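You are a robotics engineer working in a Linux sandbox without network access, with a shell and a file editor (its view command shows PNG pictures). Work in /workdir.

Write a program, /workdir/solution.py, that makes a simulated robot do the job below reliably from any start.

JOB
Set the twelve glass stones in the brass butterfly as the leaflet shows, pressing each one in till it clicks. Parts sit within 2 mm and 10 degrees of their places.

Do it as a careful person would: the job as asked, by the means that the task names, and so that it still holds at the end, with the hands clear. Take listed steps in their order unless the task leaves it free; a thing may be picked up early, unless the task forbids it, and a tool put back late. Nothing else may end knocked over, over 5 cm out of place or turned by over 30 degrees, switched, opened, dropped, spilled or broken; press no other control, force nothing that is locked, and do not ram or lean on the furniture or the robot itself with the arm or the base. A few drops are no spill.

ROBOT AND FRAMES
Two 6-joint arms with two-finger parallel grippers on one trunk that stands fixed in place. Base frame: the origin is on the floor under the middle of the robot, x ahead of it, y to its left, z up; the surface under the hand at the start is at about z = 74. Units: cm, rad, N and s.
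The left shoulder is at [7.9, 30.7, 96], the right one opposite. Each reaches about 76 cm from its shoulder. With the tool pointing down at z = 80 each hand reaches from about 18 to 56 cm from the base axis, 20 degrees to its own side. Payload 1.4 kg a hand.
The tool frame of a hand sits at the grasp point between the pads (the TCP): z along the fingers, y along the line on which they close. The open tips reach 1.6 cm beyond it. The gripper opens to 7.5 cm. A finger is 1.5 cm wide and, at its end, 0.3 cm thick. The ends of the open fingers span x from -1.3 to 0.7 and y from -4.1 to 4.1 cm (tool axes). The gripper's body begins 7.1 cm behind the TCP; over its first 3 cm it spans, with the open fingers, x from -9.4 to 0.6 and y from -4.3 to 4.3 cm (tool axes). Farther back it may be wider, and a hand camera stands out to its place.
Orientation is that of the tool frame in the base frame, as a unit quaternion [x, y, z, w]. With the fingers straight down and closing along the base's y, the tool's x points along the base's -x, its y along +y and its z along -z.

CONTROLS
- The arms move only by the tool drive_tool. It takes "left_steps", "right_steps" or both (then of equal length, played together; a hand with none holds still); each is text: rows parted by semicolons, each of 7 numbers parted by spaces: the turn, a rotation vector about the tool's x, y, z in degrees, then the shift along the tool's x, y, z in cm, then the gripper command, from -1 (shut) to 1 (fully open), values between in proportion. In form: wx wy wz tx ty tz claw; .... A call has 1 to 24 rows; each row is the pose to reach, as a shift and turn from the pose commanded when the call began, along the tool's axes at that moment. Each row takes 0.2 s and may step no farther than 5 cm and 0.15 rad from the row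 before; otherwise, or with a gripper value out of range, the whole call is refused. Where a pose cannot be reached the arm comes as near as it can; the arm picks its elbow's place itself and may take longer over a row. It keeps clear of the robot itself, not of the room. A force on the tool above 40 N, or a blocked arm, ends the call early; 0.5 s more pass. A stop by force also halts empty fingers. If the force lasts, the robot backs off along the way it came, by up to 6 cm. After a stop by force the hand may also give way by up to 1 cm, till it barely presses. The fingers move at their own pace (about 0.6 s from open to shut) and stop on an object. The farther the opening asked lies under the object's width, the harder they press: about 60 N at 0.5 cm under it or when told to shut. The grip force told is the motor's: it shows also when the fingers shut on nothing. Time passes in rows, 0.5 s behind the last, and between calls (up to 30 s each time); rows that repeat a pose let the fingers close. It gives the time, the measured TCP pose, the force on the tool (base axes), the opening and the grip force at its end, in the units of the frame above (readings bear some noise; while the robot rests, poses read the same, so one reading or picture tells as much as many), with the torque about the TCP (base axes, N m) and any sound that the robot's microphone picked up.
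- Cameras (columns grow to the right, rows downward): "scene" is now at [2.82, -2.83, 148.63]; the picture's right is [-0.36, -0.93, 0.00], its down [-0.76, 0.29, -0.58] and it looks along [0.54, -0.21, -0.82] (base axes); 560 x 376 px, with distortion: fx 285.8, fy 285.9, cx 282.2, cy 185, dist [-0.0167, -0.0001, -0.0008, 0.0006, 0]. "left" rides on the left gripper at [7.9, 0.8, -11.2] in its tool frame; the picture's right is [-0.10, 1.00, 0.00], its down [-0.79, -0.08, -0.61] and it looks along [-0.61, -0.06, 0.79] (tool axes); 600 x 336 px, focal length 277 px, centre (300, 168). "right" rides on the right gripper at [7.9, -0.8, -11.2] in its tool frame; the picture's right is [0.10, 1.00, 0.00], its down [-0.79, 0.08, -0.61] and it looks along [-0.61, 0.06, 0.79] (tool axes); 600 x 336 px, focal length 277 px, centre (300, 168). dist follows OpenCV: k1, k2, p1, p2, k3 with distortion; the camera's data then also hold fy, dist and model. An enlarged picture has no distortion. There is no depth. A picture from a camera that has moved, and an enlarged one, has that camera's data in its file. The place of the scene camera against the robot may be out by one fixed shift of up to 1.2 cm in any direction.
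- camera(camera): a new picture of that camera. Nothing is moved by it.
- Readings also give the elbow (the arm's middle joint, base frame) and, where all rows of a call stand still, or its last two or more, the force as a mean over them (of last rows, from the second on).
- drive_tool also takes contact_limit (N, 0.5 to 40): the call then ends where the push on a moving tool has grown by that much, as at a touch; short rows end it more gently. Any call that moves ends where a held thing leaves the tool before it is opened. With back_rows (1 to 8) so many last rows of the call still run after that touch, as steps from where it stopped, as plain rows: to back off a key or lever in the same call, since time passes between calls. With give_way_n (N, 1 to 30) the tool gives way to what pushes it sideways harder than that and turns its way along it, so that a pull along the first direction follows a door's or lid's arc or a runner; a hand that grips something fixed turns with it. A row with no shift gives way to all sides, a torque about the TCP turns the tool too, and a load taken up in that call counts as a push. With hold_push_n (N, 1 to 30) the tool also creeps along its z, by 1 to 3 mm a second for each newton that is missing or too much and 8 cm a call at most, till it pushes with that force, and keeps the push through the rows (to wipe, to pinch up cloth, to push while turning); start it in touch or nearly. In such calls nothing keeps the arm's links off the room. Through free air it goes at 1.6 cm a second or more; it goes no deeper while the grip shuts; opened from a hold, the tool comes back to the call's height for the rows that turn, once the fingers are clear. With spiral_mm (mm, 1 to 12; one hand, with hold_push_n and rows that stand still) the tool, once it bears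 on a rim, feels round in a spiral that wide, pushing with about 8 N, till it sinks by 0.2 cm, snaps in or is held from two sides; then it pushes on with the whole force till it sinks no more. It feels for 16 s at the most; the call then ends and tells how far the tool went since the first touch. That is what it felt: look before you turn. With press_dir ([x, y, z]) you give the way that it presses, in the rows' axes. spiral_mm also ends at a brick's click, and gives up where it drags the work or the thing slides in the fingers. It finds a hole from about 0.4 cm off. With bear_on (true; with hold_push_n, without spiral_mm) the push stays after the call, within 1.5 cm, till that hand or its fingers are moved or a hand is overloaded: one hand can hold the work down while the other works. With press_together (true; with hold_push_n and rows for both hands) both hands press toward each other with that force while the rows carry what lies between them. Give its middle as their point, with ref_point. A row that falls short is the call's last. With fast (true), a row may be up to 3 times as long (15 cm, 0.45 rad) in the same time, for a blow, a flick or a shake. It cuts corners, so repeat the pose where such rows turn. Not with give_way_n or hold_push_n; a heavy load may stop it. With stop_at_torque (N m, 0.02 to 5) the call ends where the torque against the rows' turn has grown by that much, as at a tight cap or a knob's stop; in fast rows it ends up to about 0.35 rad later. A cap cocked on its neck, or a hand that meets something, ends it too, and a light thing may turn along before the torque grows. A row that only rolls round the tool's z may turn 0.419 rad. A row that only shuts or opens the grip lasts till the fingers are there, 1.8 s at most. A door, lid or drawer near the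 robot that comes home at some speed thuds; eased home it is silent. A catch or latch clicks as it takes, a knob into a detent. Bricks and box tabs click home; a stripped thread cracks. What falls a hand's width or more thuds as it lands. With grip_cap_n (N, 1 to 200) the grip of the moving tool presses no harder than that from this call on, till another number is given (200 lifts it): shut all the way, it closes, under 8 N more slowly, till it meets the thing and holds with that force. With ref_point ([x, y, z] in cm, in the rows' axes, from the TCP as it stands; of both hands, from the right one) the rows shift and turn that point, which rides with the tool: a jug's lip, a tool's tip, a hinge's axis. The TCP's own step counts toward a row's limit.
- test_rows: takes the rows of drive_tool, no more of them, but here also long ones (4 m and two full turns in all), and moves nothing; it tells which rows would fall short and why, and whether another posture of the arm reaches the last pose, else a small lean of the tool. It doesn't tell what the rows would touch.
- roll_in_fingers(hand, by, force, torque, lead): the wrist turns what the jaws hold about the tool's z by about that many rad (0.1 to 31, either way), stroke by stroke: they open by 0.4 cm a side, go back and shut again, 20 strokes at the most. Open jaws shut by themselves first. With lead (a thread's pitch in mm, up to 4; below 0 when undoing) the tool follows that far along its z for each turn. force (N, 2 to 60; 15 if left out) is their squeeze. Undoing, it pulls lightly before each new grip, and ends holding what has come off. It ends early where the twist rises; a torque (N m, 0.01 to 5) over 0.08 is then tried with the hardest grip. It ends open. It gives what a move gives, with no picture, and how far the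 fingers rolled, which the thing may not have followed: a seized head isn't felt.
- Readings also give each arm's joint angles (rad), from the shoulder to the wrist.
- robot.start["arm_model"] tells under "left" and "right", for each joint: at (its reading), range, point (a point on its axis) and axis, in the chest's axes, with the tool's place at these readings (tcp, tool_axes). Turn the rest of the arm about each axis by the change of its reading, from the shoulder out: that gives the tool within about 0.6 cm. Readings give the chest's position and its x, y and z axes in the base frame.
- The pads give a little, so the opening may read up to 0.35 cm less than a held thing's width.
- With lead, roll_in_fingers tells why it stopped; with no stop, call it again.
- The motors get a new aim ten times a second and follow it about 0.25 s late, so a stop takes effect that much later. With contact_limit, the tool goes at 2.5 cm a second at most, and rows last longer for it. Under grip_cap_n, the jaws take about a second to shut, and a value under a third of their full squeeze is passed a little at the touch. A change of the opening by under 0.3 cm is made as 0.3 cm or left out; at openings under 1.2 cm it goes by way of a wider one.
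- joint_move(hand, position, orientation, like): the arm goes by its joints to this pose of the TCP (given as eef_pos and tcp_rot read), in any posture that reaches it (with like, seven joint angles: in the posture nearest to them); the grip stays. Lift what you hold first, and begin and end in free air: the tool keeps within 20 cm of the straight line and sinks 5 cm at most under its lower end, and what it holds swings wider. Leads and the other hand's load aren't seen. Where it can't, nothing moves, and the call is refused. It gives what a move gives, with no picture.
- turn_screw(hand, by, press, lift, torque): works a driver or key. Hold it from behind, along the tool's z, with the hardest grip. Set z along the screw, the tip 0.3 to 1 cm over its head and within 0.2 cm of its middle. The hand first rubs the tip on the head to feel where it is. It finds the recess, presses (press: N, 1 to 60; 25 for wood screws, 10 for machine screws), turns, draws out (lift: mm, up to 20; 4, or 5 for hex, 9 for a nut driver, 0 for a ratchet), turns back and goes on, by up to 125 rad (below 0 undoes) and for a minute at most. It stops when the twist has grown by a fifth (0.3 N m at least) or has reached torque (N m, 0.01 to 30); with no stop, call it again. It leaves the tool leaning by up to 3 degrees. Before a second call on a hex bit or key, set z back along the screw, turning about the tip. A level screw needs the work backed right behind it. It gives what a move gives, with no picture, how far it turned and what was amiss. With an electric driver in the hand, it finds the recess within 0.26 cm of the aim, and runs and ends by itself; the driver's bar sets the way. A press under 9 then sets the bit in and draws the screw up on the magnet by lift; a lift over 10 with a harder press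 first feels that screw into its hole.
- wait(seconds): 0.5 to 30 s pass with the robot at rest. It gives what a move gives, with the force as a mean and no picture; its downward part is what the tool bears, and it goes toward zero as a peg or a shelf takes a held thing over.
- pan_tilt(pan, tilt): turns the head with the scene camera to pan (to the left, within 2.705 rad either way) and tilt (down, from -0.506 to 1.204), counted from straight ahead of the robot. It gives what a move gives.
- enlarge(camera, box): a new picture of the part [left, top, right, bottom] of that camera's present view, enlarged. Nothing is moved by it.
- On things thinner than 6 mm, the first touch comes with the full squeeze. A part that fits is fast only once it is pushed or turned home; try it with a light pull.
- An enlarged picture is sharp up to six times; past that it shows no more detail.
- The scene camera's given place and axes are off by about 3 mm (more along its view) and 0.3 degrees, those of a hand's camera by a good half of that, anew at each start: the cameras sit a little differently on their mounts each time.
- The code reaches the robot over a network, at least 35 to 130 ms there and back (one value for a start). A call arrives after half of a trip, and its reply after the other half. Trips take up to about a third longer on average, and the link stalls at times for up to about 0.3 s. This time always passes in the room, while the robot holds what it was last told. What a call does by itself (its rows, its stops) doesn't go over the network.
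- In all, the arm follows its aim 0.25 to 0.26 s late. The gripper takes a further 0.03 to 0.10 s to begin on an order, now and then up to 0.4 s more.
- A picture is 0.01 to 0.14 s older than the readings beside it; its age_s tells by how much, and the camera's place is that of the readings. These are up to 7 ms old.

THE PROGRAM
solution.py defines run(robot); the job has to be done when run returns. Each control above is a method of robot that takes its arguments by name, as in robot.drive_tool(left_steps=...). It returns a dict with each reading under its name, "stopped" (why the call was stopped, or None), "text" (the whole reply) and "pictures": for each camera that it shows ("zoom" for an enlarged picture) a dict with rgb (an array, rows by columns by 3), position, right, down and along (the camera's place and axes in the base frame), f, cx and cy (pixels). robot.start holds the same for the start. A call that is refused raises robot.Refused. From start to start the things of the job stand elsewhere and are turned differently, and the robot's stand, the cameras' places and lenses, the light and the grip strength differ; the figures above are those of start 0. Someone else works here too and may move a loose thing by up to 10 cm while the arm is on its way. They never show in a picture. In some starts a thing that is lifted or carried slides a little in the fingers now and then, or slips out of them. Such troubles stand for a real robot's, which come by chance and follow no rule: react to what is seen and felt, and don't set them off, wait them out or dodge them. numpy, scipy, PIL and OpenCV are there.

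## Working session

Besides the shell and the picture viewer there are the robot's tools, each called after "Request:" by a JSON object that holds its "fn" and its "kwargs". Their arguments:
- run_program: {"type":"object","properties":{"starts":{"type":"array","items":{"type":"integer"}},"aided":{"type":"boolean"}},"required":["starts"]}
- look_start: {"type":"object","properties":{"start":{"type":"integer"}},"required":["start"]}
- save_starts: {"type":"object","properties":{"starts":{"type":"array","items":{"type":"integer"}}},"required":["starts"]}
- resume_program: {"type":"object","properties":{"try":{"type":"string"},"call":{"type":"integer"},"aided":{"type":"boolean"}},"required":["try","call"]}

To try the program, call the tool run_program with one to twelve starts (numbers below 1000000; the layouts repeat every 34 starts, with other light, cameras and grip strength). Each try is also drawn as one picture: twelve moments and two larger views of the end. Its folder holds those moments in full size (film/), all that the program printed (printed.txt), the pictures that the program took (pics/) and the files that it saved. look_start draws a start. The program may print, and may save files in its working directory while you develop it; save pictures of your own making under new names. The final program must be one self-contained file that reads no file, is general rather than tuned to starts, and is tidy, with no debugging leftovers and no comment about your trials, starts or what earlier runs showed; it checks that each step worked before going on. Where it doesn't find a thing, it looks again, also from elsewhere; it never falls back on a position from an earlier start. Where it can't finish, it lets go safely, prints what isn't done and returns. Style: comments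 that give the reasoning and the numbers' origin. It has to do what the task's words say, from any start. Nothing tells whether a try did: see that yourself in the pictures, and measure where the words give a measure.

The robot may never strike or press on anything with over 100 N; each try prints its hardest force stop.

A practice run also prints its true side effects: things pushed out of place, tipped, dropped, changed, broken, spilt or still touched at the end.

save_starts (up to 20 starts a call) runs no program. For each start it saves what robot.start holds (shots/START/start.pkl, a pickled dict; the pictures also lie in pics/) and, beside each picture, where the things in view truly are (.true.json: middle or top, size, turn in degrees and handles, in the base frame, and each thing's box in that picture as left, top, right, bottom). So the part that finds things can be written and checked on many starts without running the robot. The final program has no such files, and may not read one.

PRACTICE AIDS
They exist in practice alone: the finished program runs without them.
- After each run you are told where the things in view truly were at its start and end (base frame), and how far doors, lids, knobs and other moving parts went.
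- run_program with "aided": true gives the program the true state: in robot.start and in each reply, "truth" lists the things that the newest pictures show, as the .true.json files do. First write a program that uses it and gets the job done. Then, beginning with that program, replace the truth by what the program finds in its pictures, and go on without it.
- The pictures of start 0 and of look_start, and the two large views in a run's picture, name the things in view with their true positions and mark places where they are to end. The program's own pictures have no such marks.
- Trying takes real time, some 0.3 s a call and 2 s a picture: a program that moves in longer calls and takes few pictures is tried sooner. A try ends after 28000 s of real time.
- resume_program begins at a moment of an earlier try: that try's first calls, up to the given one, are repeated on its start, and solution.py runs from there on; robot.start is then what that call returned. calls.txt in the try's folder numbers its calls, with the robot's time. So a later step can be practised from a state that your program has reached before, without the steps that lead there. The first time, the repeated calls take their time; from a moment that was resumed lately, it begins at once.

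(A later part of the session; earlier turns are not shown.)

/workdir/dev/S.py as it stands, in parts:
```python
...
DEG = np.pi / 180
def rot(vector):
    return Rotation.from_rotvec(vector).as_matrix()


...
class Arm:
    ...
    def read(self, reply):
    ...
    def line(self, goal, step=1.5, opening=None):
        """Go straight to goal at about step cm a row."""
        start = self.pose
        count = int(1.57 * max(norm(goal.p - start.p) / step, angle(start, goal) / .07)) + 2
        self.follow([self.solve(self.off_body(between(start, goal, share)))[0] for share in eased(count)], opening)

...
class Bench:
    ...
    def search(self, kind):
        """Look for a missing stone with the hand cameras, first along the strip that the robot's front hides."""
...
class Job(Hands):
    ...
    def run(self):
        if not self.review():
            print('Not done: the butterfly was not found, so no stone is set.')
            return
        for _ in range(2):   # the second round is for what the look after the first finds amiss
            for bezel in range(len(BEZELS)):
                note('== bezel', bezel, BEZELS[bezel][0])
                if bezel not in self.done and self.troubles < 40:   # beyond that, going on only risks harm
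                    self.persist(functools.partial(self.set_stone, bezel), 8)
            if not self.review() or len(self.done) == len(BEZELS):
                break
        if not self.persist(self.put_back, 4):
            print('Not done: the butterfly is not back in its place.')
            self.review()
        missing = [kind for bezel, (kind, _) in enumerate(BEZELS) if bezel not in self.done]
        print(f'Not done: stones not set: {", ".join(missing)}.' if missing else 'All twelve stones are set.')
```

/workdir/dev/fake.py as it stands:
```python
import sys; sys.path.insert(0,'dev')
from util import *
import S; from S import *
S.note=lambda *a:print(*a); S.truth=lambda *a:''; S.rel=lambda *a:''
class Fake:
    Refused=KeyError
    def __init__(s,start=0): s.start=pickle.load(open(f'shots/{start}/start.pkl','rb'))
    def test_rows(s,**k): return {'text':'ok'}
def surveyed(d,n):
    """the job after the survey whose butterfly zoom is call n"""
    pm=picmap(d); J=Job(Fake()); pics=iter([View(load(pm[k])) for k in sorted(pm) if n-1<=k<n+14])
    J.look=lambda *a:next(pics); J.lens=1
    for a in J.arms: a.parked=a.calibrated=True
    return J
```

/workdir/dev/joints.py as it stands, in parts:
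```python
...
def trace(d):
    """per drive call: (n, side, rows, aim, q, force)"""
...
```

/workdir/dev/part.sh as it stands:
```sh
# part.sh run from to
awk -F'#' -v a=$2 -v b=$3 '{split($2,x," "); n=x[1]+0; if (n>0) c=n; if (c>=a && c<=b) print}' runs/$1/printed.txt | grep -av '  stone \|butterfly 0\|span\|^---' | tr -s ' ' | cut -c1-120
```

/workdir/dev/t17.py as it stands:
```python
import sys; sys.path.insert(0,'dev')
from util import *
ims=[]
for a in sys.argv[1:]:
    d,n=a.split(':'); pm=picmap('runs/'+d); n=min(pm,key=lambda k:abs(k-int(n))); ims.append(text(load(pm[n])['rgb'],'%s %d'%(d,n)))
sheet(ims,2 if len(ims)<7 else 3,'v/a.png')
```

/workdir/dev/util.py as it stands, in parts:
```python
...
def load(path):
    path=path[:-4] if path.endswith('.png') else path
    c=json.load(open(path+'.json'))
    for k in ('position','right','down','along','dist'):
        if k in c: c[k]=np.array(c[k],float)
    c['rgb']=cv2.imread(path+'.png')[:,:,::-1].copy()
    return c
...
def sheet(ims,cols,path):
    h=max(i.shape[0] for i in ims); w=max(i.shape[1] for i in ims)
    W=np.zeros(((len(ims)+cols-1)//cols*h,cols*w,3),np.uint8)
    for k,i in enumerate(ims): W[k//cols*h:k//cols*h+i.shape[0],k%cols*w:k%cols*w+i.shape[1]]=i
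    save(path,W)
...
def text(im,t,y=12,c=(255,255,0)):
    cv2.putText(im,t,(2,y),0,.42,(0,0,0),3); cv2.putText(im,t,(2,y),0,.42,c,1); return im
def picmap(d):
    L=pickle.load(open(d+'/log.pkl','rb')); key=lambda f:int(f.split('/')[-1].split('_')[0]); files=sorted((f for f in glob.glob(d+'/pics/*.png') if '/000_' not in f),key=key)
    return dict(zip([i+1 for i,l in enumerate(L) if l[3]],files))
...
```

```bash
cd /workdir && cat > dev/t41.py <<'E'
from joints import *
import re
np.set_printoptions(precision=0,suppress=True,linewidth=190)
for d in sys.argv[1:]:
    T={t[0]:t for t in trace(d)}; txt=open('runs/%s/printed.txt'%d,errors='ignore').read().split('\n'); kind=''
    for i,l in enumerate(txt):
        if '== bezel' in l: kind=l.split()[-1]
        m=re.match(r'#(\d+)\s+lead (\d+) slope ([\d.]+) doubt ([\d.]+)',l)
        if not m: continue
        n=int(m[1]); res=next((x for x in txt[i:] if 'attempt' in x or 'afresh' in x),''); prev=T[max(k for k in T if k<=n)]
        a=T[n+1]; s='%s %d %-6s lead %3s'%(d[9:],n,kind,m[2])+' lag %s'%((a[3]-prev[3]-a[4]+prev[4])[1:4]*1e3)+' |'
        k=n+2
        while k in T and T[k][2]==4: 
            s+=' %s'%(rot(Z*T[k][4][0]).T@(T[k][6]-T[k-1][6])*100); k+=1
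        p=[x for x in txt[i:i+3] if 'press' in x]
        print(s.replace('. ',' ').replace('.]',']').replace('  ',' '),'OK' if 'True' in res else 'FAIL')
E
python3 dev/t41.py 019_start10 019_start17 019_start26 019_start30 | tr -s ' '
```

```text
10 182 black lead 176 lag [-31 -1 4] | [-7 0 -4] [ 2 -6 8] [ 1 -3 1] [-2 9 3] OK
10 212 purple lead 187 lag [-27 -1 -19] | [-9 18 -8] [ 9 -17 2] [-2 21 11] [ 0 -25 -11] OK
10 246 blue lead 188 lag [-32 2 -5] | [ 9 12 3] [ -5 -10 -0] [-4 9 -3] [ 4 -12 7] OK
10 282 blue lead 180 lag [-27 5 -22] | [-1 13 -2] [ 2 -15 -1] [ 2 14 4] [ 0 -7 -1] OK
10 317 pink lead 163 lag [-36 5 1] | [ 1 -16 -1] OK
10 351 pink lead 206 lag [-34 12 -24] | [1 5 1] [1 3 5] [ 0 -8 -0] [-0 30 6] OK
10 385 red lead 183 lag [-31 0 8] | [-0 -7 -3] OK
10 446 red lead 184 lag [-26 1 -19] | [ 1 18 -1] [ -0 -16 6] [-0 19 -6] [104 -20 87] FAIL
10 492 red lead 185 lag [-32 2 -12] | [-1 17 -8] [ 2 -20 8] [51 24 32] [-34 -19 -29] OK
10 524 green lead 184 lag [-31 7 3] | [-5 -5 3] [-3 -3 -2] [ 0 -12 -7] OK
10 555 green lead 186 lag [-38 11 -5] | [-2 21 -1] [ -1 -20 1] [10 27 18] [ -2 -22 2] OK
10 607 white lead 191 lag [-29 3 -0] | OK
10 634 white lead 180 lag [-30 -3 6] | [ 6 19 3] [ -1 -17 5] [ 1 23 2] [ 5 -26 6] OK
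17 190 black lead 202 lag [-31 5 -16] | [ -1 19 -11] [ 16 -16 29] [70 22 31] [-28 -14 -14] OK
17 223 purple lead 191 lag [-32 1 2] | [ -1 -14 -0] [ 2 -11 3] [ 4 14 10] [ 8 -12 9] FAIL
17 236 purple lead 192 lag [-34 34 -34] | [ 23 -15 27] OK
17 276 blue lead 174 lag [-28 2 -17] | [ -8 13 -11] [ 5 -25 1] [ 1 16 -5] [ 12 -12 3] OK
17 307 blue lead 188 lag [-30 5 -0] | [ -6 -19 -3] [ 10 -13 1] [ 3 -8 8] OK
17 342 pink lead 172 lag [-39 22 -24] | [-3 3 2] [0 1 7] [ 1 -15 -8] [ 2 17 13] OK
17 378 pink lead 215 lag [-34 11 -10] | [ -6 -21 -7] [18 31 20] [ 0 -24 -7] FAIL
17 390 pink lead 34 lag [38 -7 5] | [ -0 -19 -3] [-2 20 -1] [ 0 -21 -2] [ 3 19 8] FAIL
17 403 pink lead 124 lag [-34 36 -29] | [ -5 -33 6] [16 23 9] [ -5 -23 -0] [ 2 28 2] FAIL
17 417 pink lead 305 lag [32 -5 3] | [-4 -6 10] [35 -6 4] [-20 16 -7] [ -0 -19 -7] OK
17 453 red lead 171 lag [-34 5 -19] | [-2 -5 -4] [-1 6 7] [ -3 -21 -6] [107 18 82] FAIL
17 503 red lead 170 lag [-28 -7 4] | [ 6 -19 6] [18 13 12] [ 2 -15 -1] [-3 16 -1] OK
17 541 red lead 170 lag [-29 -1 6] | [ 3 -18 -7] [ 4 20 12] [ -7 -23 -6] [-2 27 -4] OK
17 570 green lead 182 lag [-36 17 -28] | [32 -7 13] OK
17 596 green lead 193 lag [-27 3 -14] | [ -4 24 -14] [74 -7 56] [-32 35 -15] [ -5 -23 -17] OK
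17 629 white lead 170 lag [-32 10 -14] | [ -3 -12 1] [3 0 2] [-2 1 2] [ 0 -6 5] OK
17 661 white lead 186 lag [-30 2 -3] | [-0 -4 -2] [-1 8 6] [ 1 -3 3] [ 2 -2 2] OK
26 187 black lead 150 lag [-39 19 -18] | [ 2 -19 -9] [ 8 14 15] [ 25 -23 20] [-1 21 -8] FAIL
26 200 black lead 60 lag [ 68 -67 43] | [ 36 1 -11] [2 2 9] [-21 -2 1] FAIL
26 235 black lead 60 lag [ 8 -40 36] | [ 1 1 -14] [10 24 45] [-45 -17 -57] [75 4 80] FAIL
26 281 black lead 150 lag [-34 13 -7] | [ -7 8 -12] [-1 11 5] OK
26 308 purple lead 195 lag [-24 -5 -7] | [-0 26 6] [ 1 -26 2] [15 39 10] [46 -7 18] OK
26 364 blue lead 178 lag [-28 -1 -13] | [0 2 1] [47 -3 33] [-19 1 -14] OK
26 398 blue lead 86 lag [ -1 -17 14] | [ 16 -24 6] [-1 21 -1] OK
26 426 pink lead 177 lag [-35 3 -1] | [-2 -7 -3] [ 0 13 3] [ 2 -11 7] [10 14 31] OK
26 456 pink lead 140 lag [-35 7 -7] | [ 2 -24 8] [ 0 20 -5] [ 1 -4 4] [2 7 0] OK
26 511 red lead 181 lag [-33 9 -19] | [-2 3 -4] [ 0 -1 18] [ -2 -14 -11] [ 2 14 -1] OK
26 541 red lead 184 lag [-35 12 -12] | [ 3 -2 5] [ 34 -12 15] [ 2 13 -1] OK
26 574 green lead 107 lag [-20 -16 16] | [ 0 5 -2] [ 4 14 9] [ -2 -12 -0] [ 1 14 0] OK
26 630 green lead 157 lag [-34 11 -13] | [ -0 -32 1] [ 2 31 2] [ -4 -24 6] [84 10 60] OK
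26 660 white lead 178 lag [-29 19 -8] | OK
26 711 white lead 186 lag [-32 10 -17] | [-1 20 -7] [ 2 -32 15] [ 1 29 -7] [ -0 -14 -4] OK
30 144 black lead 222 lag [-33 4 -6] | [-2 24 -3] [ -1 -18 4] [16 23 10] FAIL
30 156 black lead 42 lag [ 15 16 -16] | [ -8 -21 -16] FAIL
30 191 black lead 132 lag [-26 -8 6] | [ -4 -23 -0] [ 1 24 -0] [ -3 -23 3] [ 5 19 7] OK
30 222 purple lead 177 lag [-30 -0 2] | [-2 2 -3] [ 2 -6 5] [ 5 12 16] [ 3 -8 11] OK
30 272 blue lead 183 lag [-27 -5 -2] | [17 -7 12] [10 11 3] [ 2 -9 1] OK
30 332 blue lead 100 lag [-26 -10 15] | [-1 -8 -2] [1 5 3] [ -2 -12 3] [-1 13 4] OK
30 392 pink lead 144 lag [-29 3 -4] | OK
30 418 pink lead 209 lag [-35 6 -6] | [-2 12 0] [4 0 5] [15 -9 28] [-13 28 -21] OK
30 453 red lead 187 lag [-27 0 -11] | [-3 18 4] [ -1 -21 -5] [ 3 28 10] [ -1 -23 -10] OK
30 508 red lead 187 lag [-33 4 -13] | [-1 -0 4] [ 2 -0 1] [2 8 7] [ -1 -11 -8] OK
30 542 green lead 209 lag [-30 -6 3] | [-1 -5 2] [49 -5 46] [-54 -2 -38] [ 7 23 -4] OK
30 574 green lead 204 lag [-32 3 -12] | [-2 21 5] [ 1 -26 -4] [92 42 74] [-78 -32 -68] OK
30 603 white lead 184 lag [-29 -2 -11] | [ 2 24 -4] [ -4 -23 11] [-1 21 -8] [ 1 -22 6] OK
30 636 white lead 171 lag [-23 -10 12] | OK
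```

```bash
cd /workdir && cat > dev/t42.py <<'E'
from joints import *
import matplotlib; matplotlib.use('Agg'); import matplotlib.pyplot as plt
fig,ax=plt.subplots(2,3,figsize=(15,9))
for c,d in enumerate(sorted(glob.glob('runs/019_*'))):
    T=trace(d[5:]); D=[]
    for p,a,b in zip(T,T[1:],T[2:]):
        if b[2]==4 and b[0]==a[0]+1 and a[1]==b[1]==p[1] and abs(b[5][2])<4 and abs(a[5][2])<4 and np.abs(b[3]-a[3]).max()<.045 and b[6][2]>74.9:
            D.append(np.r_[b[3]-a[3],b[4]-a[4],a[3]-p[3]])
    D=np.array(D)*1e3
    for j in range(6):
        s=np.sign(D[:,j]); rev=s*D[:,12+j]<0
        ax.flat[j].plot((s*D[:,j])[rev],(s*D[:,6+j])[rev],'.',c='C%d'%c,ms=4); ax.flat[j].plot((s*D[:,j])[~rev],(s*D[:,6+j])[~rev],'x',c='k',ms=2)
        ax.flat[j].grid(True); ax.flat[j].set_title('joint %d'%j)
plt.tight_layout(); plt.savefig('v/a.png',dpi=80)
E
python3 dev/t42.py
```

```text
Traceback (most recent call last):
  File "/workdir/dev/t42.py", line 2, in <module>
    import matplotlib; matplotlib.use('Agg'); import matplotlib.pyplot as plt
    ^^^^^^^^^^^^^^^^^
ModuleNotFoundError: No module named 'matplotlib'
```

View /workdir/v/a.png

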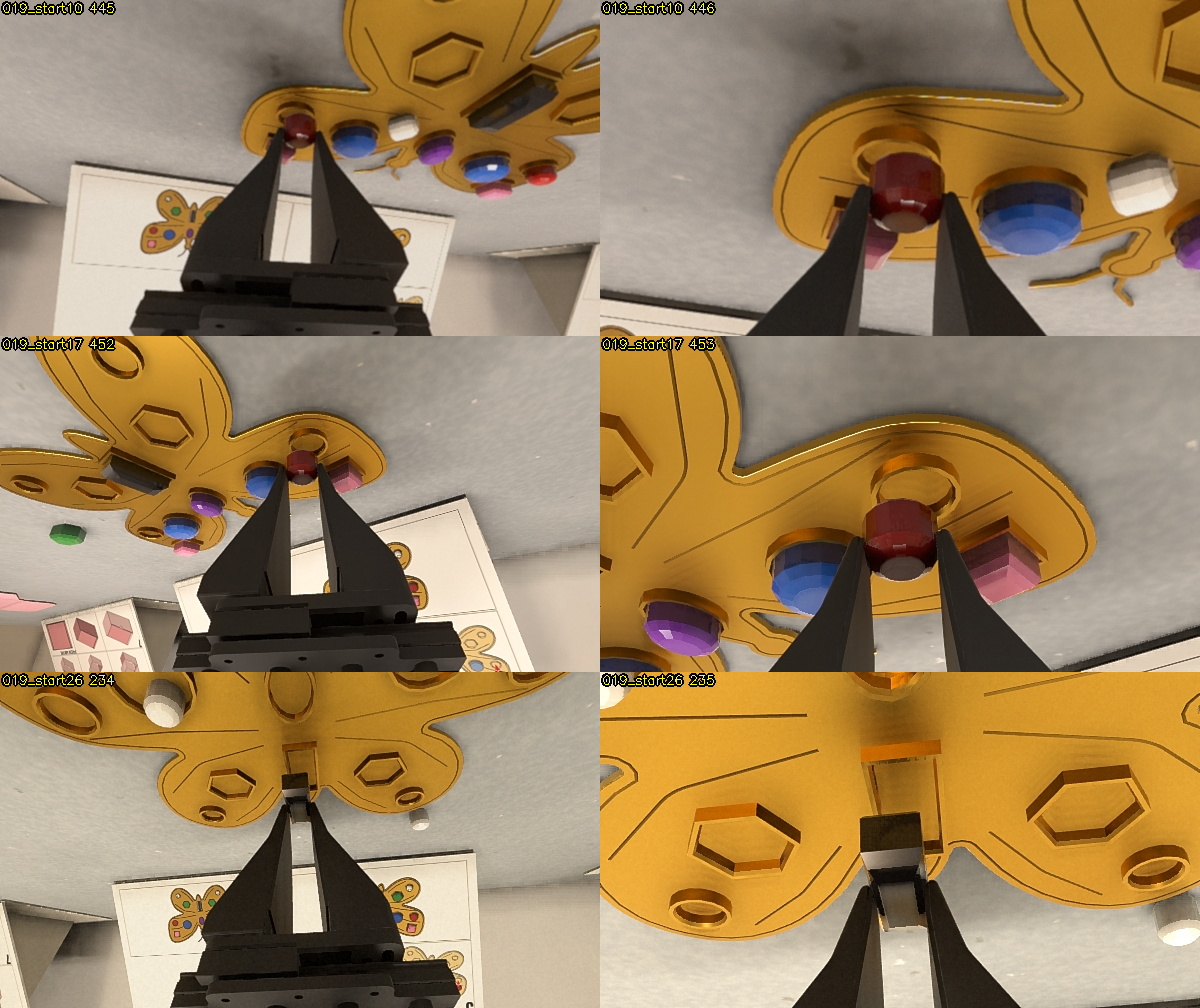

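```bash
cd /workdir && cat > dev/t42.py <<'E'
from joints import *
C=[(255,0,0),(0,160,0),(0,0,255),(255,140,0),(200,0,200),(0,180,180),(120,70,0),(120,120,120)]
ims=[np.full((400,400,3),255,np.uint8) for _ in range(6)]; SC=[25,9,9,9,18,18]
for j,im in enumerate(ims):
    for g in range(0,50,5):
        cv2.line(im,(g*SC[j],0),(g*SC[j],399),(220,220,220)); cv2.line(im,(0,340-g*SC[j]),(399,340-g*SC[j]),(220,220,220))
    cv2.line(im,(0,340),(340,0),(200,200,200)); text(im,'joint %d grid 5 mrad'%j)
for c,d in enumerate(sorted(glob.glob('runs/019_*'))):
    T=trace(d[5:]); D=[]
    for p,a,b in zip(T,T[1:],T[2:]):
        if b[2]==4 and b[0]==a[0]+1 and a[1]==b[1]==p[1] and abs(b[5][2])<4 and abs(a[5][2])<4 and np.abs(b[3]-a[3]).max()<.045 and b[6][2]>74.9:
            D.append(np.r_[b[3]-a[3],b[4]-a[4],a[3]-p[3]])
    D=np.array(D)*1e3
    for j in range(6):
        s=np.sign(D[:,j]); rev=s*D[:,12+j]<0
        for x,y,r in zip(s*D[:,j],s*D[:,6+j],rev): cv2.circle(ims[j],(int(x*SC[j]),int(340-y*SC[j])),2 if r else 1,C[c] if r else (0,0,0),-1)
sheet(ims,3,'v/a.png')
E
python3 dev/t42.py
```

```text
(no output)
```

View /workdir/v/a.png

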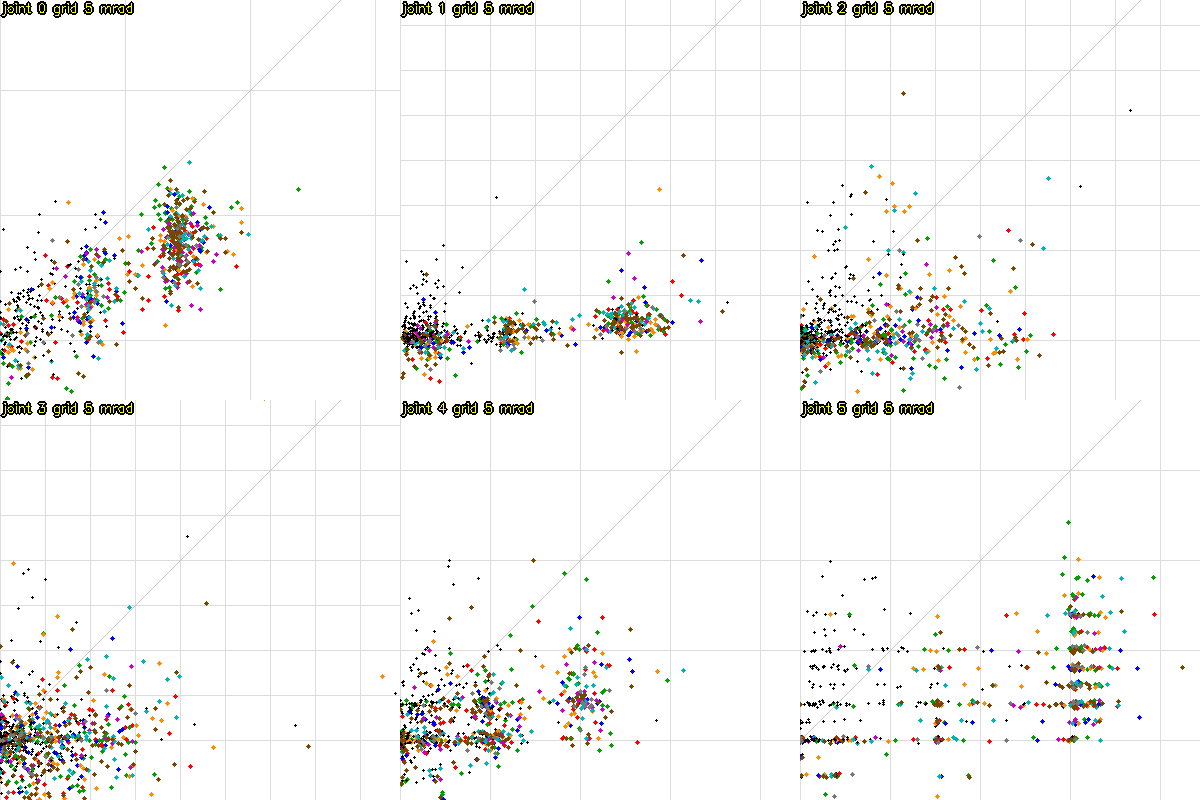

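```bash
cd /workdir && sh dev/part.sh 019_start6 170 212;echo; sh dev/part.sh 019_start26 170 212; echo; sh dev/part.sh 019_start30 128 165; echo;  sh dev/part.sh 019_start17 370 427; python3 dev/t17.py 019_start6:186 019_start6:199 019_start26:187 019_start26:200 019_start30:144 019_start30:156
```

```text
#172 found black [41.99 -2.1 75.24] tilt 1 score 0.84 rival 0.54 TRUE [42.1 -3.2 75.5] 0
#173 grasp cost 0.0 lean 20 q [ 0.66 0.71 1.72 0.32 0. -0.02] width 1.3
#176 again [ 0.02 -0.1 -0.11] tilt 0 score 0.68 colour 0.98
#181 width 1.18 [-0.11 -0.09 -0.02]
#183 held [ 0.11 -0.02 -0.06] rot [ 0. -1. 0.] score 1.84
#183 seating cost 0.0 lean 20 q [ 0.02 1.04 1.06 0.65 -0.08 0.21]
#187 held [0. 0. 0.] rot [0. 0. 0.] score 1.37
#187 sight 848 [-0.07 -0.03 -0.12] [-0.1 -0. 0. ]
#187 lead 211 slope 0.15 doubt 0.25
#193 press 10 False [3.8, 0.0, 12.3] [-0.12 -0.01 0.01]
#194 press 16 False [-2.2, 0.3, 18.3] [-0.3 -0.15 -0.22]
#195 press 22 False [1.9, 0.4, 22.8] [-0.6 0.02 -0.56]
#196 attempt 0 clicked False
#199 held [-0.32 -0. 0.03] rot [-0. 15. -1.] score 1.84
#199 sight 861 [ 0.05 -0.06 0.02] [-0.2 -0.1 -0.2]
#199 lead 31 slope 0.15 doubt 0.25
#205 press 10 False [0.1, -0.5, 13.2] [ 0.31 -0.17 0.24]
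#206 press 16 False [2.1, 0.0, 16.4] [ 0.12 -0.07 -0.03]
#207 press 22 False [4.3, 0.4, 21.0] [-0.16 -0.11 -0.43]
#208 attempt 1 clicked False
#208 no seating inf
#209 put down at [42. -6. 74.96] lean 36 tilt 1 cost 1.9

#173 again [-0.19 -0.05 0.12] tilt 1 score 0.54 colour 0.86
#173 found black [32.31 28.3 73.65] tilt 2 score 0.72 rival 0.52 TRUE [32.9 27.6 74.7] 0
#180 width 1.17 [ 0. -0. 0.02]
#182 held [ 0.36 0.02 -0.4 ] rot [0. 3. 0.] score 1.89
#182 seating cost 0.2 lean 33 q [-0.37 1.04 1.12 0.4 0.16 -0.24]
#187 held [0. 0. 0.] rot [0. 0. 0.] score 1.30
#187 sight 968 [-0.09 -0.07 -0.08] [ 0.1 -0.1 0. ]
#187 lead 150 slope 0.15 doubt 0.25
#194 press 10 False [0.2, 0.3, 13.1] [-0.08 0.03 0.18]
#195 press 16 False [1.6, -0.1, 18.5] [-0.41 0.08 -0.18]
#196 press 22 False [-0.9, -0.4, 24.0] [-0.68 0.2 -0.52]
#197 attempt 0 clicked False
#200 held [-0. -0. -0.04] rot [ 1. -4. 0.] score 1.29
#200 sight 1024 [0.07 0.02 0.1 ] [-0. -0.2 0. ]
#200 lead 60 slope 0.15 doubt 0.25
#206 press 10 False [-6.1, 3.3, 10.5] [ 0.17 -0.01 0.01]
#207 press 16 False [-0.7, 0.0, 16.2] [ 0.09 0.11 -0.17]
#208 press 22 False [1.4, -0.4, 21.7] [-0.24 0.16 -0.58]
#209 attempt 1 clicked False
#209 no seating inf
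#210 put down at [38. -4. 74.51] lean 28 tilt 1 cost 2.1

#130 found black [ 36.14 -39.72 73.6 ] tilt 1 score 1.31 rival 0.99 TRUE [ 36.2 -39.2 74.7] 0
#131 grasp cost 0.1 lean 20 q [-0.27 0.36 2.36 0.08 -0.21 0.59] width 1.3
#134 again [-0.05 -0.12 -0.04] tilt 0 score 0.95 colour 0.97
#137 width 1.17 [0.11 0.02 0.03]
#139 held [ 0.09 -0.01 -0.01] rot [0. 0. 0.] score 1.80
#139 seating cost 0.1 lean 20 q [ 0.25 1.05 1.03 0.64 -0. -0.03]
#144 held [0. 0. 0.] rot [0. 0. 0.] score 1.30
#144 sight 756 [-0.16 0.06 -0.18] [-0.1 -0. 0.1]
#144 lead 222 slope 0.15 doubt 0.25
#150 press 10 False [-4.3, -1.4, 12.4] [-0.05 -0.06 -0.06]
#151 press 16 False [1.3, 0.3, 18.0] [-0.15 0.06 -0.24]
#152 press 22 False [0.1, -0.2, 23.1] [-0.49 -0.06 -0.63]
#153 attempt 0 clicked False
#156 held [-0.1 -0. -0.49] rot [-1. 12. -1.] score 1.85
#156 sight 789 [ 0.03 0.02 -0.01] [-0.1 -0.1 0.1]
#156 lead 42 slope 0.15 doubt 0.25
#160 press 10 False [0.7, 0.9, 13.5] [0.73 0.14 0.43]
#161 press 16 False [1.7, -0.1, 17.7] [0.53 0.14 0.13]
#162 press 22 False [2.8, 1.1, 21.8] [ 0.36 0.1 -0.39]
#163 attempt 1 clicked False
#163 no seating inf
#164 put down at [ 40. -28. 74.49] lean 32 tilt 1 cost 1.9

#371 width 1.68 [0.03 0.03 0.03]
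#373 held [ 0.02 0. -0.13] rot [ 0. 0. -0.] score 1.15
#373 seating cost 0.1 lean 29 q [ 0.29 1. 1.17 0.36 -0.06 0.2 ]
#378 held [0. 0. 0.] rot [0. 0. 0.] score 0.71
#378 sight 423 [-0.54 0.07 0.07] [-0. -0.4 -0.2]
#378 lead 215 slope 0.20 doubt 0.25
#384 press 10 False [-1.1, -0.7, 12.7] [-0.08 -0.01 -0.02]
#385 press 16 False [0.6, -0.7, 18.1] [-0.33 0.01 -0.37]
#386 press 22 False [1.6, 1.6, 21.4] [-0.71 -0.16 -0.92]
#387 attempt 0 clicked False
#390 held [0. 0. 0.] rot [0. 0. 0.] score 0.42
#390 sight 423 [-0.08 -0.02 0.21] [ 0. -0.6 -0. ]
#390 lead 34 slope 0.20 doubt 0.25
#397 press 10 False [1.2, 1.9, 10.7] [-0.15 0.88 -0.13]
#398 press 16 False [0.2, 2.0, 16.2] [-0.42 0.84 -0.44]
#399 press 22 False [-1.5, 1.0, 21.1] [-0.74 0.84 -0.94]
#400 attempt 1 clicked False
#403 held [0. 0. 0.] rot [0. 0. 0.] score 0.65
#403 sight 423 [ 0.04 -0.29 0.1 ] [-0.1 -0.5 -0.2]
#403 lead 124 slope 0.20 doubt 0.25
#410 press 10 False [1.9, 1.0, 10.8] [-0.5 0.13 -0.42]
#411 press 16 False [-2.0, 0.1, 16.1] [-0.73 0.07 -0.77]
#412 press 22 False [-2.0, 0.2, 21.6] [-1.05 0.09 -1.15]
#413 press 27 False [-0.3, 0.2, 25.2] [-1.22 0.09 -1.53]
#414 attempt 2 clicked False
#417 held [0. 0. 0.] rot [0. 0. 0.] score 0.54
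#417 sight 421 [0.05 0.05 0.19] [-0. -0.5 0.2]
#417 lead 305 slope 0.20 doubt 0.25
#424 press 10 False [-1.6, 0.1, 10.5] [-0.6 0.01 -0.53]
#425 press 16 True [-2.1, -0.1, 14.8] [-0.81 -0.03 -0.91]
#426 attempt 3 clicked True
```

View /workdir/v/a.png

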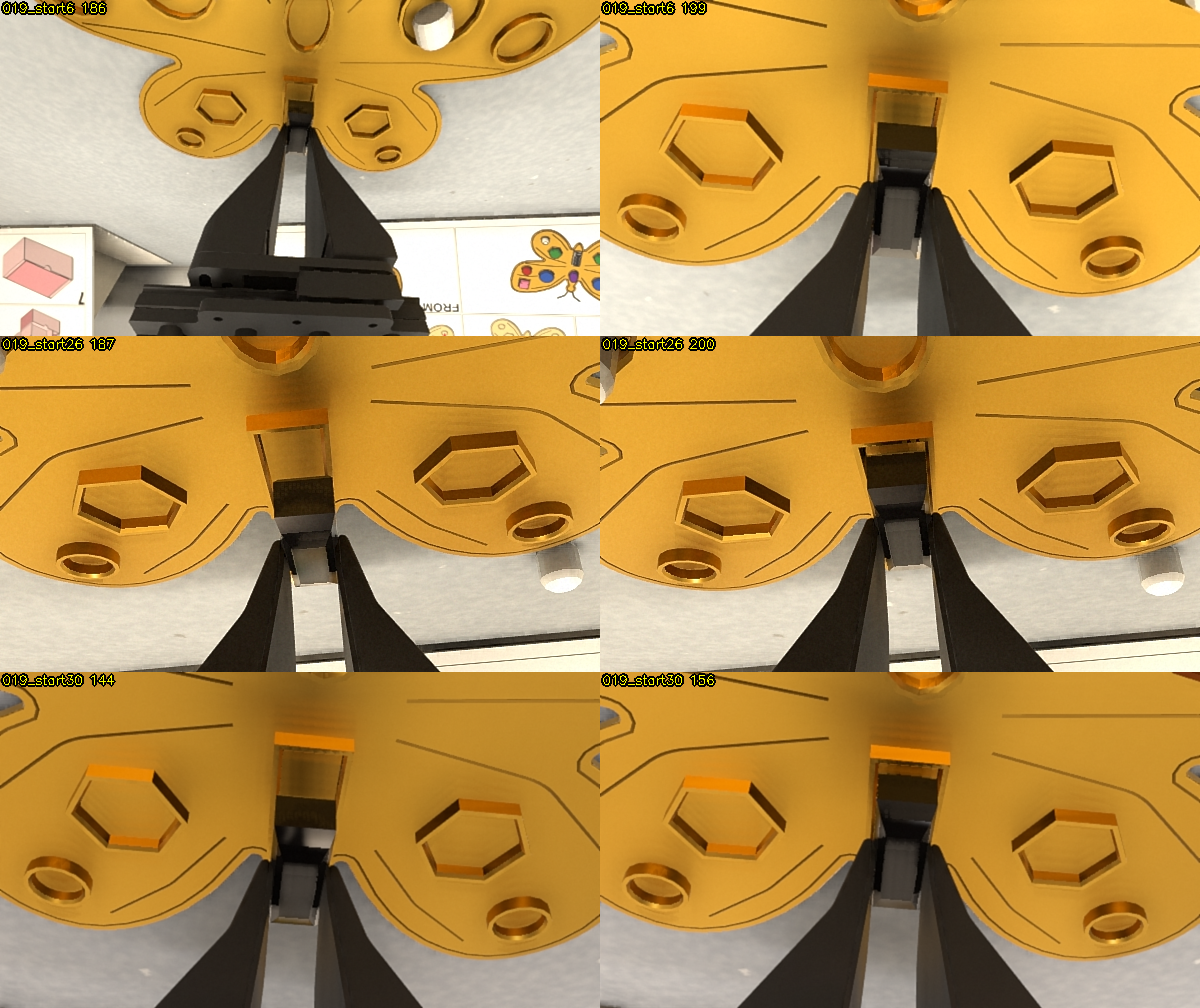

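```bash
cd /workdir && python3 - <<'E'
import re,glob
for d in sorted(glob.glob('runs/01[79]_*')):
    kind=''; s=''
    for l in open(d+'/printed.txt',errors='ignore'):
        if '== bezel' in l: kind=l.split()[-1]
        if kind not in('black',): continue
        if 'seating cost' in l: lean=re.search(r'lean (\S+)',l)[1]
        if ' width ' in l and 'grasp' not in l and ' of ' not in l: w=l.split()[2]
        if ' lead ' in l: s='%s %s w %s lean %s lead %s '%(d[5:],l.split()[0],w,lean,l.split()[2])
        m=re.search(r'press (\d+) (\w+) \[.*\] (\[.*\])',l)
        if m: s+=' %s:%s'%(m[1],' '.join(m[3].split()))
        if 'attempt' in l: print(s,l.split()[-1])
E
```

```text
 10:[-0.3 -0.15 -0.11] 16:[-0.36 -0.17 -0.31] True
 10:[-0.33 0.05 -0.15] True
 10:[-0.14 -0.17 -0.01] True
 10:[-0.33 -0.13 -0.23] True
019_start10 #182 w 1.22 lean 34 lead 176  10:[-0.55 0.05 -0.38] True
019_start17 #190 w 1.18 lean 17 lead 202  10:[-0.29 -0.03 -0.04] 16:[-0.42 -0.08 -0.35] True
019_start19 #223 w 3.30 lean 15 lead 136  10:[-0.1 -0.09 -0.19] True
019_start26 #187 w 1.17 lean 33 lead 150  10:[-0.08 0.03 0.18] 16:[-0.41 0.08 -0.18] 22:[-0.68 0.2 -0.52] False
019_start26 #200 w 1.17 lean 33 lead 60  10:[ 0.17 -0.01 0.01] 16:[ 0.09 0.11 -0.17] 22:[-0.24 0.16 -0.58] False
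019_start26 #281 w 1.16 lean 30 lead 150  10:[-0.49 0.02 -0.27] True
019_start29 #119 w 1.19 lean 16 lead 200  10:[-0.28 -0.02 0.01] True
019_start30 #144 w 1.17 lean 20 lead 222  10:[-0.05 -0.06 -0.06] 16:[-0.15 0.06 -0.24] 22:[-0.49 -0.06 -0.63] False
019_start30 #156 w 1.17 lean 20 lead 42  10:[0.73 0.14 0.43] 16:[0.53 0.14 0.13] 22:[ 0.36 0.1 -0.39] False
019_start30 #191 w 1.17 lean 20 lead 132  10:[-0.27 -0.09 -0.17] True
019_start6 #187 w 1.18 lean 20 lead 211  10:[-0.12 -0.01 0.01] 16:[-0.3 -0.15 -0.22] 22:[-0.6 0.02 -0.56] False
019_start6 #199 w 1.18 lean 20 lead 31  10:[ 0.31 -0.17 0.24] 16:[ 0.12 -0.07 -0.03] 22:[-0.16 -0.11 -0.43] False
019_start6 #237 w 1.18 lean 20 lead 120  10:[-0.38 0.13 -0.06] 16:[-0.54 0.06 -0.31] True
019_start8 #93 w 1.15 lean 19 lead 216  10:[-0.37 0.13 -0.03] True
```

```bash
cd /workdir && python3 - <<'E'
import re,glob,collections
S=collections.defaultdict(list)
for d in sorted(glob.glob('runs/01[5-9]_*')):
    kind=''; s=''; lead=None
    for l in open(d+'/printed.txt',errors='ignore'):
        if '== bezel' in l: kind=l.split()[-1]
        if ' lead ' in l:
            try: lead=float(l.split()[2]); first=None
            except: lead=None
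        m=re.search(r'press (\d+) (\w+) \[.*\] \[(.*)\]',l)
        if m and lead is not None and first is None: first=[float(x) for x in m[3].split()]
        if 'attempt' in l and 'clicked' in l and lead is not None and not(d.endswith('019_start6') and kind=='blue'):
            c='in' if abs(lead-180)<50 else 'out' if abs(lead-180)>130 else 'side'
            S[kind,c].append(('True' in l,first))
for k in sorted(S):
    ok=[f for t,f in S[k] if t and f]; import numpy as np
    print(k,len(ok),'/',len(S[k]),np.mean(ok,0).round(2) if ok else '',np.std(ok,0).round(2) if ok else '',[f for t,f in S[k] if not t])
E
```

```text
('black', 'in') 7 / 10 [-0.34 -0.   -0.15] [0.14 0.07 0.13] [[-0.08, 0.03, 0.18], [-0.05, -0.06, -0.06], [-0.12, -0.01, 0.01]]
('black', 'out') 0 / 2   [[0.73, 0.14, 0.43], [0.31, -0.17, 0.24]]
('black', 'side') 1 / 2 [-0.38  0.13 -0.06] [0. 0. 0.] [[0.17, -0.01, 0.01]]
('blue', 'in') 12 / 12 [-0.3  -0.04 -0.11] [0.07 0.1  0.13] []
('blue', 'side') 2 / 2 [-0.28  0.08 -0.26] [0.03 0.23 0.06] []
('green', 'in') 15 / 15 [-0.27 -0.04 -0.09] [0.07 0.13 0.11] []
('green', 'side') 1 / 1 [-0.31 -0.18 -0.34] [0. 0. 0.] []
('pink', 'in') 15 / 16 [-0.33 -0.03 -0.14] [0.09 0.08 0.14] [[-0.08, -0.01, -0.02]]
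('pink', 'out') 0 / 1   [[-0.15, 0.88, -0.13]]
('pink', 'side') 1 / 2 [-0.6   0.01 -0.53] [0. 0. 0.] [[-0.5, 0.13, -0.42]]
('purple', 'in') 8 / 9 [-0.03 -0.02 -0.07] [0.44 0.07 0.16] [[0.03, 0.11, 0.11]]
('red', 'in') 16 / 16 [-0.3  -0.02 -0.15] [0.06 0.12 0.1 ] []
('white', 'in') 16 / 16 [-0.25  0.01 -0.22] [0.1  0.07 0.11] []
```

```bash
cd /workdir && sh dev/part.sh 019_start30 15 90; echo; sh dev/part.sh 019_start8 15 290 | cut -c1-110 | grep -v 'press\|again\|sight\|lead\|  width'
```

```text
#17 found blue [50.41 10.47 73.64] tilt 1 score 1.00 rival 0.68 TRUE [49.8 10.8 74.7] 0
#17 == bezel 0 black
#27 calibrated right 5 [-0.3 0.4 0.1 3.1 -0.7 4.4] [ 1.43 -0.48 -1.09] [-0.07 0.09 -0.01] 2.0
#30 found purple [ 49.84 -12.51 74.08] tilt 91 score 0.82 rival 0.42 TRUE [ 49.6 -11.9 74.8] 90
#31 grasp cost 9.0 lean 44 q [ 0.6 0.86 1.55 0.53 -0.74 1.29] width 2.6
#34 again [ 0.2 -0.27 0.03] tilt 92 score 0.06 colour 0.00
#34 found purple [ 50.31 -14.64 74.09] tilt 69 score 0.28 rival 0.40 TRUE [47.1 -9.2 74.8] 90
Looking afresh: the purple stone is no longer where it was seen.
#51 found blue [50.55 10.5 73.41] tilt 1 score 0.99 rival 0.67 TRUE [49.8 10.8 74.7] 0
#55 found purple [47.37 -9.49 73.97] tilt 93 score 0.95 rival 0.53 TRUE [47.1 -9.2 74.8] 90
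#56 grasp cost 9.2 lean 44 q [ 0.69 0.9 1.48 0.69 -0.75 1.47] width 2.6
#59 again [-0.13 0.05 -0.05] tilt 91 score 0.91 colour 0.72
#64 width 2.42 [-0.01 0.06 0.08]
#66 held [ 0.03 0.03 -0.08] rot [ 2. 1. -4.] score 0.77
#67 put down at [ 40. -10. 74.76] lean -36 tilt 12 cost 1.9
#78 found white [ 57.42 -26.59 73.78] tilt 0 score 1.24 rival 0.94 TRUE [ 57.2 -25.7 74.7] 0
#79 grasp cost 5.4 lean 16 q [ 0.08 0.99 1.2 0.61 -0.02 0.04] width 1.4
#83 again [ 0.03 0.06 -0.12] tilt 0 score 1.13 colour 0.97
#86 width 1.25 [ 0.01 0. -0.01]
#88 held [ 0.06 -0. 0.09] rot [ 0. -1. -0.] score 1.59
#89 put down at [ 40. -46. 73.66] lean 16 tilt 1 cost 1.5

#15 == bezel 0 black
#25 calibrated right 5 [-0.6 -0.2 0.2 -2.6 0.6 2.8] [-0.38 -0.06 -0.86] [ 0.24 -0.07 -0.03] 0.8
#28 found black [ 26.62 -29.6 73.62] tilt 90 score 0.92 rival 0.57 TRUE [ 26. -29.7 74.6] 90
#29 grasp cost 16.6 lean 8 q [-0.05 0.24 2.59 0.28 -0.13 0.93] width 1.4
#35 width 1.27 [-0.08 0.03 -0.02]
#37 held [-0.01 -0.02 0.18] rot [0. 1. 0.] score 1.81
#37 no seating inf
#38 put down at [ 34. -10. 74.41] lean 8 tilt 90 cost 3.8
#50 found black [ 34.09 -10.15 74.66] tilt 90 score 1.07 rival 0.46 TRUE [ 33.4 -10.4 75.4] 90
#51 grasp cost 10.0 lean -20 q [0.51 0.99 1.35 1.17 0.13 0.34] width 3.4
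#62 width 3.30 [ 0.16 -0.05 -0.07]
#64 held [ 0.02 0.02 -0.25] rot [0. 1. 0.] score 0.99
#64 no seating inf
#65 put down at [34. -2. 75.09] lean 52 tilt 19 cost 1.0
#77 found black [33.84 -2.23 74.78] tilt 1 score 1.19 rival 0.59 TRUE [33.2 -2.7 75.5] 0
#78 grasp cost 0.4 lean 20 q [ 0.74 0.7 1.73 0.75 0.34 -1.59] width 1.3
#85 width 1.15 [ 0.03 -0.03 -0. ]
#87 held [0.28 0.01 0. ] rot [-0. -1. -0.] score 1.84
#87 seating cost 0.1 lean 19 q [ 0.1 1.08 1.01 0.77 -0.06 0.09]
#93 held [0. 0. 0.] rot [0. 0. 0.] score 1.50
#101 attempt 0 clicked True
#104 == bezel 1 purple
#107 found purple [49.64 -4.67 73.99] tilt 1 score 1.21 rival 0.79 TRUE [48.9 -5.1 74.7] 0
#108 grasp cost 0.1 lean 16 q [ 0.53 1.05 1.1 0.8 0.14 -0.6 ] width 1.6
#118 width 1.43 [-0.1 -0.06 -0.06]
#120 held [-0.01 0.01 -0.15] rot [0. 1. 1.] score 1.94
#120 no seating inf
#121 put down at [34. -2. 74.46] lean 16 tilt 0 cost 0.6
#131 found purple [33.9 -1.94 74.76] tilt 1 score 1.05 rival 0.64 TRUE [33.2 -2.4 75.5] 0
#132 grasp cost 0.0 lean 16 q [ 0.79 0.64 1.85 0.42 -0.01 -0.05] width 1.6
#138 width 1.43 [ 0. 0. -0.04]
#140 held [0.02 0.02 0.08] rot [-0. -0. 0.] score 1.89
#140 seating cost 0.0 lean 16 q [ 0.11 0.9 1.33 0.68 -0.06 0.11]
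#144 held [0. 0. 0.] rot [0. 0. 0.] score 1.14
#150 attempt 0 clicked True
#153 == bezel 2 blue
#153 clearing green
#156 found green [ 49.62 -28.48 74.24] tilt 1 score 0.86 rival 0.61 TRUE [ 49. -28.4 75. ] 0
#157 grasp cost 5.4 lean 16 q [ 0.05 0.78 1.62 0.51 0. -0.1 ] width 2.2
#162 width 2.05 [-0.12 -0.05 -0.03]
#164 held [ 0.01 0. -0.02] rot [0. 0. 0.] score 1.29
#165 put down at [34. -2. 74.48] lean 16 tilt 1 cost 1.1
#177 found blue [57.31 -5.09 74.04] tilt 0 score 1.29 rival 0.82 TRUE [56.5 -5.3 74.7] 0
#178 grasp cost 0.3 lean 28 q [ 0.47 1.12 1.01 0.57 -0.08 0.08] width 2.7
#185 width 2.62 [-0. 0. -0.03]
#187 held [ 0. 0.01 -0.02] rot [-0. 1. -0.] score 1.28
#187 seating cost 0.1 lean 28 q [-0.01 0.7 1.77 0.22 0.06 -0.18]
#192 held [0. 0. 0.] rot [0. 0. 0.] score 0.79
#201 attempt 0 clicked True
#204 == bezel 3 blue
#217 calibrated left 5 [ 0.1 0.3 0. -5.1 1.4 -2.1] [-0.29 0.38 -0.72] [0.03 0.04 0.02] 10.6
Looking afresh: the hand camera does not find the butterfly where it was.
#242 calibrated left 5 [ 0.3 0.2 0. -5.1 1.4 -2.2] [-0.45 0.36 -0.8 ] [0.03 0.04 0.01] 10.2
Looking afresh: the hand camera does not find the butterfly where it was.
#267 calibrated left 5 [ 0.2 0.3 0. -5.2 1.4 -2.2] [-0.47 0.43 -0.72] [0.03 0.04 0.01] 9.5
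#270 found blue [55.23 3.71 73.65] tilt 0 score 1.06 rival 0.69 TRUE [53.2 2.9 74.7] 0
#271 grasp cost 5.6 lean 28 q [-0.51 1.07 1.1 0.57 0.08 -0.16] width 2.7
#282 width 2.62 [-0.21 0.14 -0.16]
#284 held [ 0.02 0. -0.14] rot [0. 1. 0.] score 1.19
#284 no seating inf
#285 put down at [ 34. -10. 74.47] lean 28 tilt 1 cost 2.4
```

```bash
cd /workdir && python3 - <<'E'
import re,glob,collections,numpy as np
S=collections.defaultdict(list)
for d in sorted(glob.glob('runs/01[79]_*')):
    L=open(d+'/printed.txt',errors='ignore').read().split('\n')
    for i,l in enumerate(L):
        m=re.search(r'found (\w+) .* tilt (\d+)',l)
        if m: kind,tilt=m[1],int(m[2])
        m=re.search(r'grasp cost \S+ lean (\S+)',l)
        if m: lean=float(m[1])*DEG if 0 else np.radians(float(m[1]))
        m=re.search(r'held \[(.*?)\]',l)
        if m and ' width ' in L[i-1] and tilt<8:
            x,_,z=map(float,m[1].split()); S[kind].append((x*np.sin(lean)+z*np.cos(lean)))
for k,v in S.items(): print(k,len(v),np.mean(v).round(2),np.std(v).round(2),np.sort(v)[[0,1,-2,-1]].round(2))
E
cat > dev/t43.py <<'E'
from joints import *
d='runs/019_start8'; pm=picmap(d); L=pickle.load(open(d+'/log.pkl','rb'))
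print([ (i+1,l[0]) for i,l in enumerate(L)][203:218])
print(open(d+'/printed.txt').read().count('butterfly'),[l for l in open(d+'/printed.txt') if 'butterfly 0' in l][:3])
E
python3 dev/t43.py; python3 dev/t17.py 019_start8:209 019_start8:211 019_start8:213 019_start8:215 019_start8:217
```

```text
purple 15 -0.01 0.07 [-0.15 -0.08  0.07  0.08]
black 26 -0.08 0.13 [-0.41 -0.35  0.1   0.16]
green 32 -0.05 0.04 [-0.13 -0.13  0.02  0.05]
blue 36 -0.05 0.05 [-0.18 -0.13  0.03  0.08]
pink 37 -0.02 0.06 [-0.11 -0.11  0.09  0.1 ]
red 30 -0.03 0.06 [-0.13 -0.13  0.1   0.1 ]
white 28 0.06 0.07 [-0.09 -0.08  0.17  0.17]
[(204, 'drive_tool'), (205, 'drive_tool'), (206, 'drive_tool'), (207, 'drive_tool'), (208, 'drive_tool'), (209, 'enlarge'), (210, 'drive_tool'), (211, 'enlarge'), (212, 'drive_tool'), (213, 'enlarge'), (214, 'drive_tool'), (215, 'enlarge'), (216, 'drive_tool'), (217, 'enlarge'), (218, 'drive_tool')]
6 ['#6 butterfly 0.79 939 [ 55.95 -25.21  73.38] 86.74698091795447\n', '#221 butterfly 0.75 882 [ 55.98 -25.25  73.38] 86.77568502084411\n', '#246 butterfly 0.75 882 [ 55.98 -25.25  73.38] 86.77523097086828\n']
```

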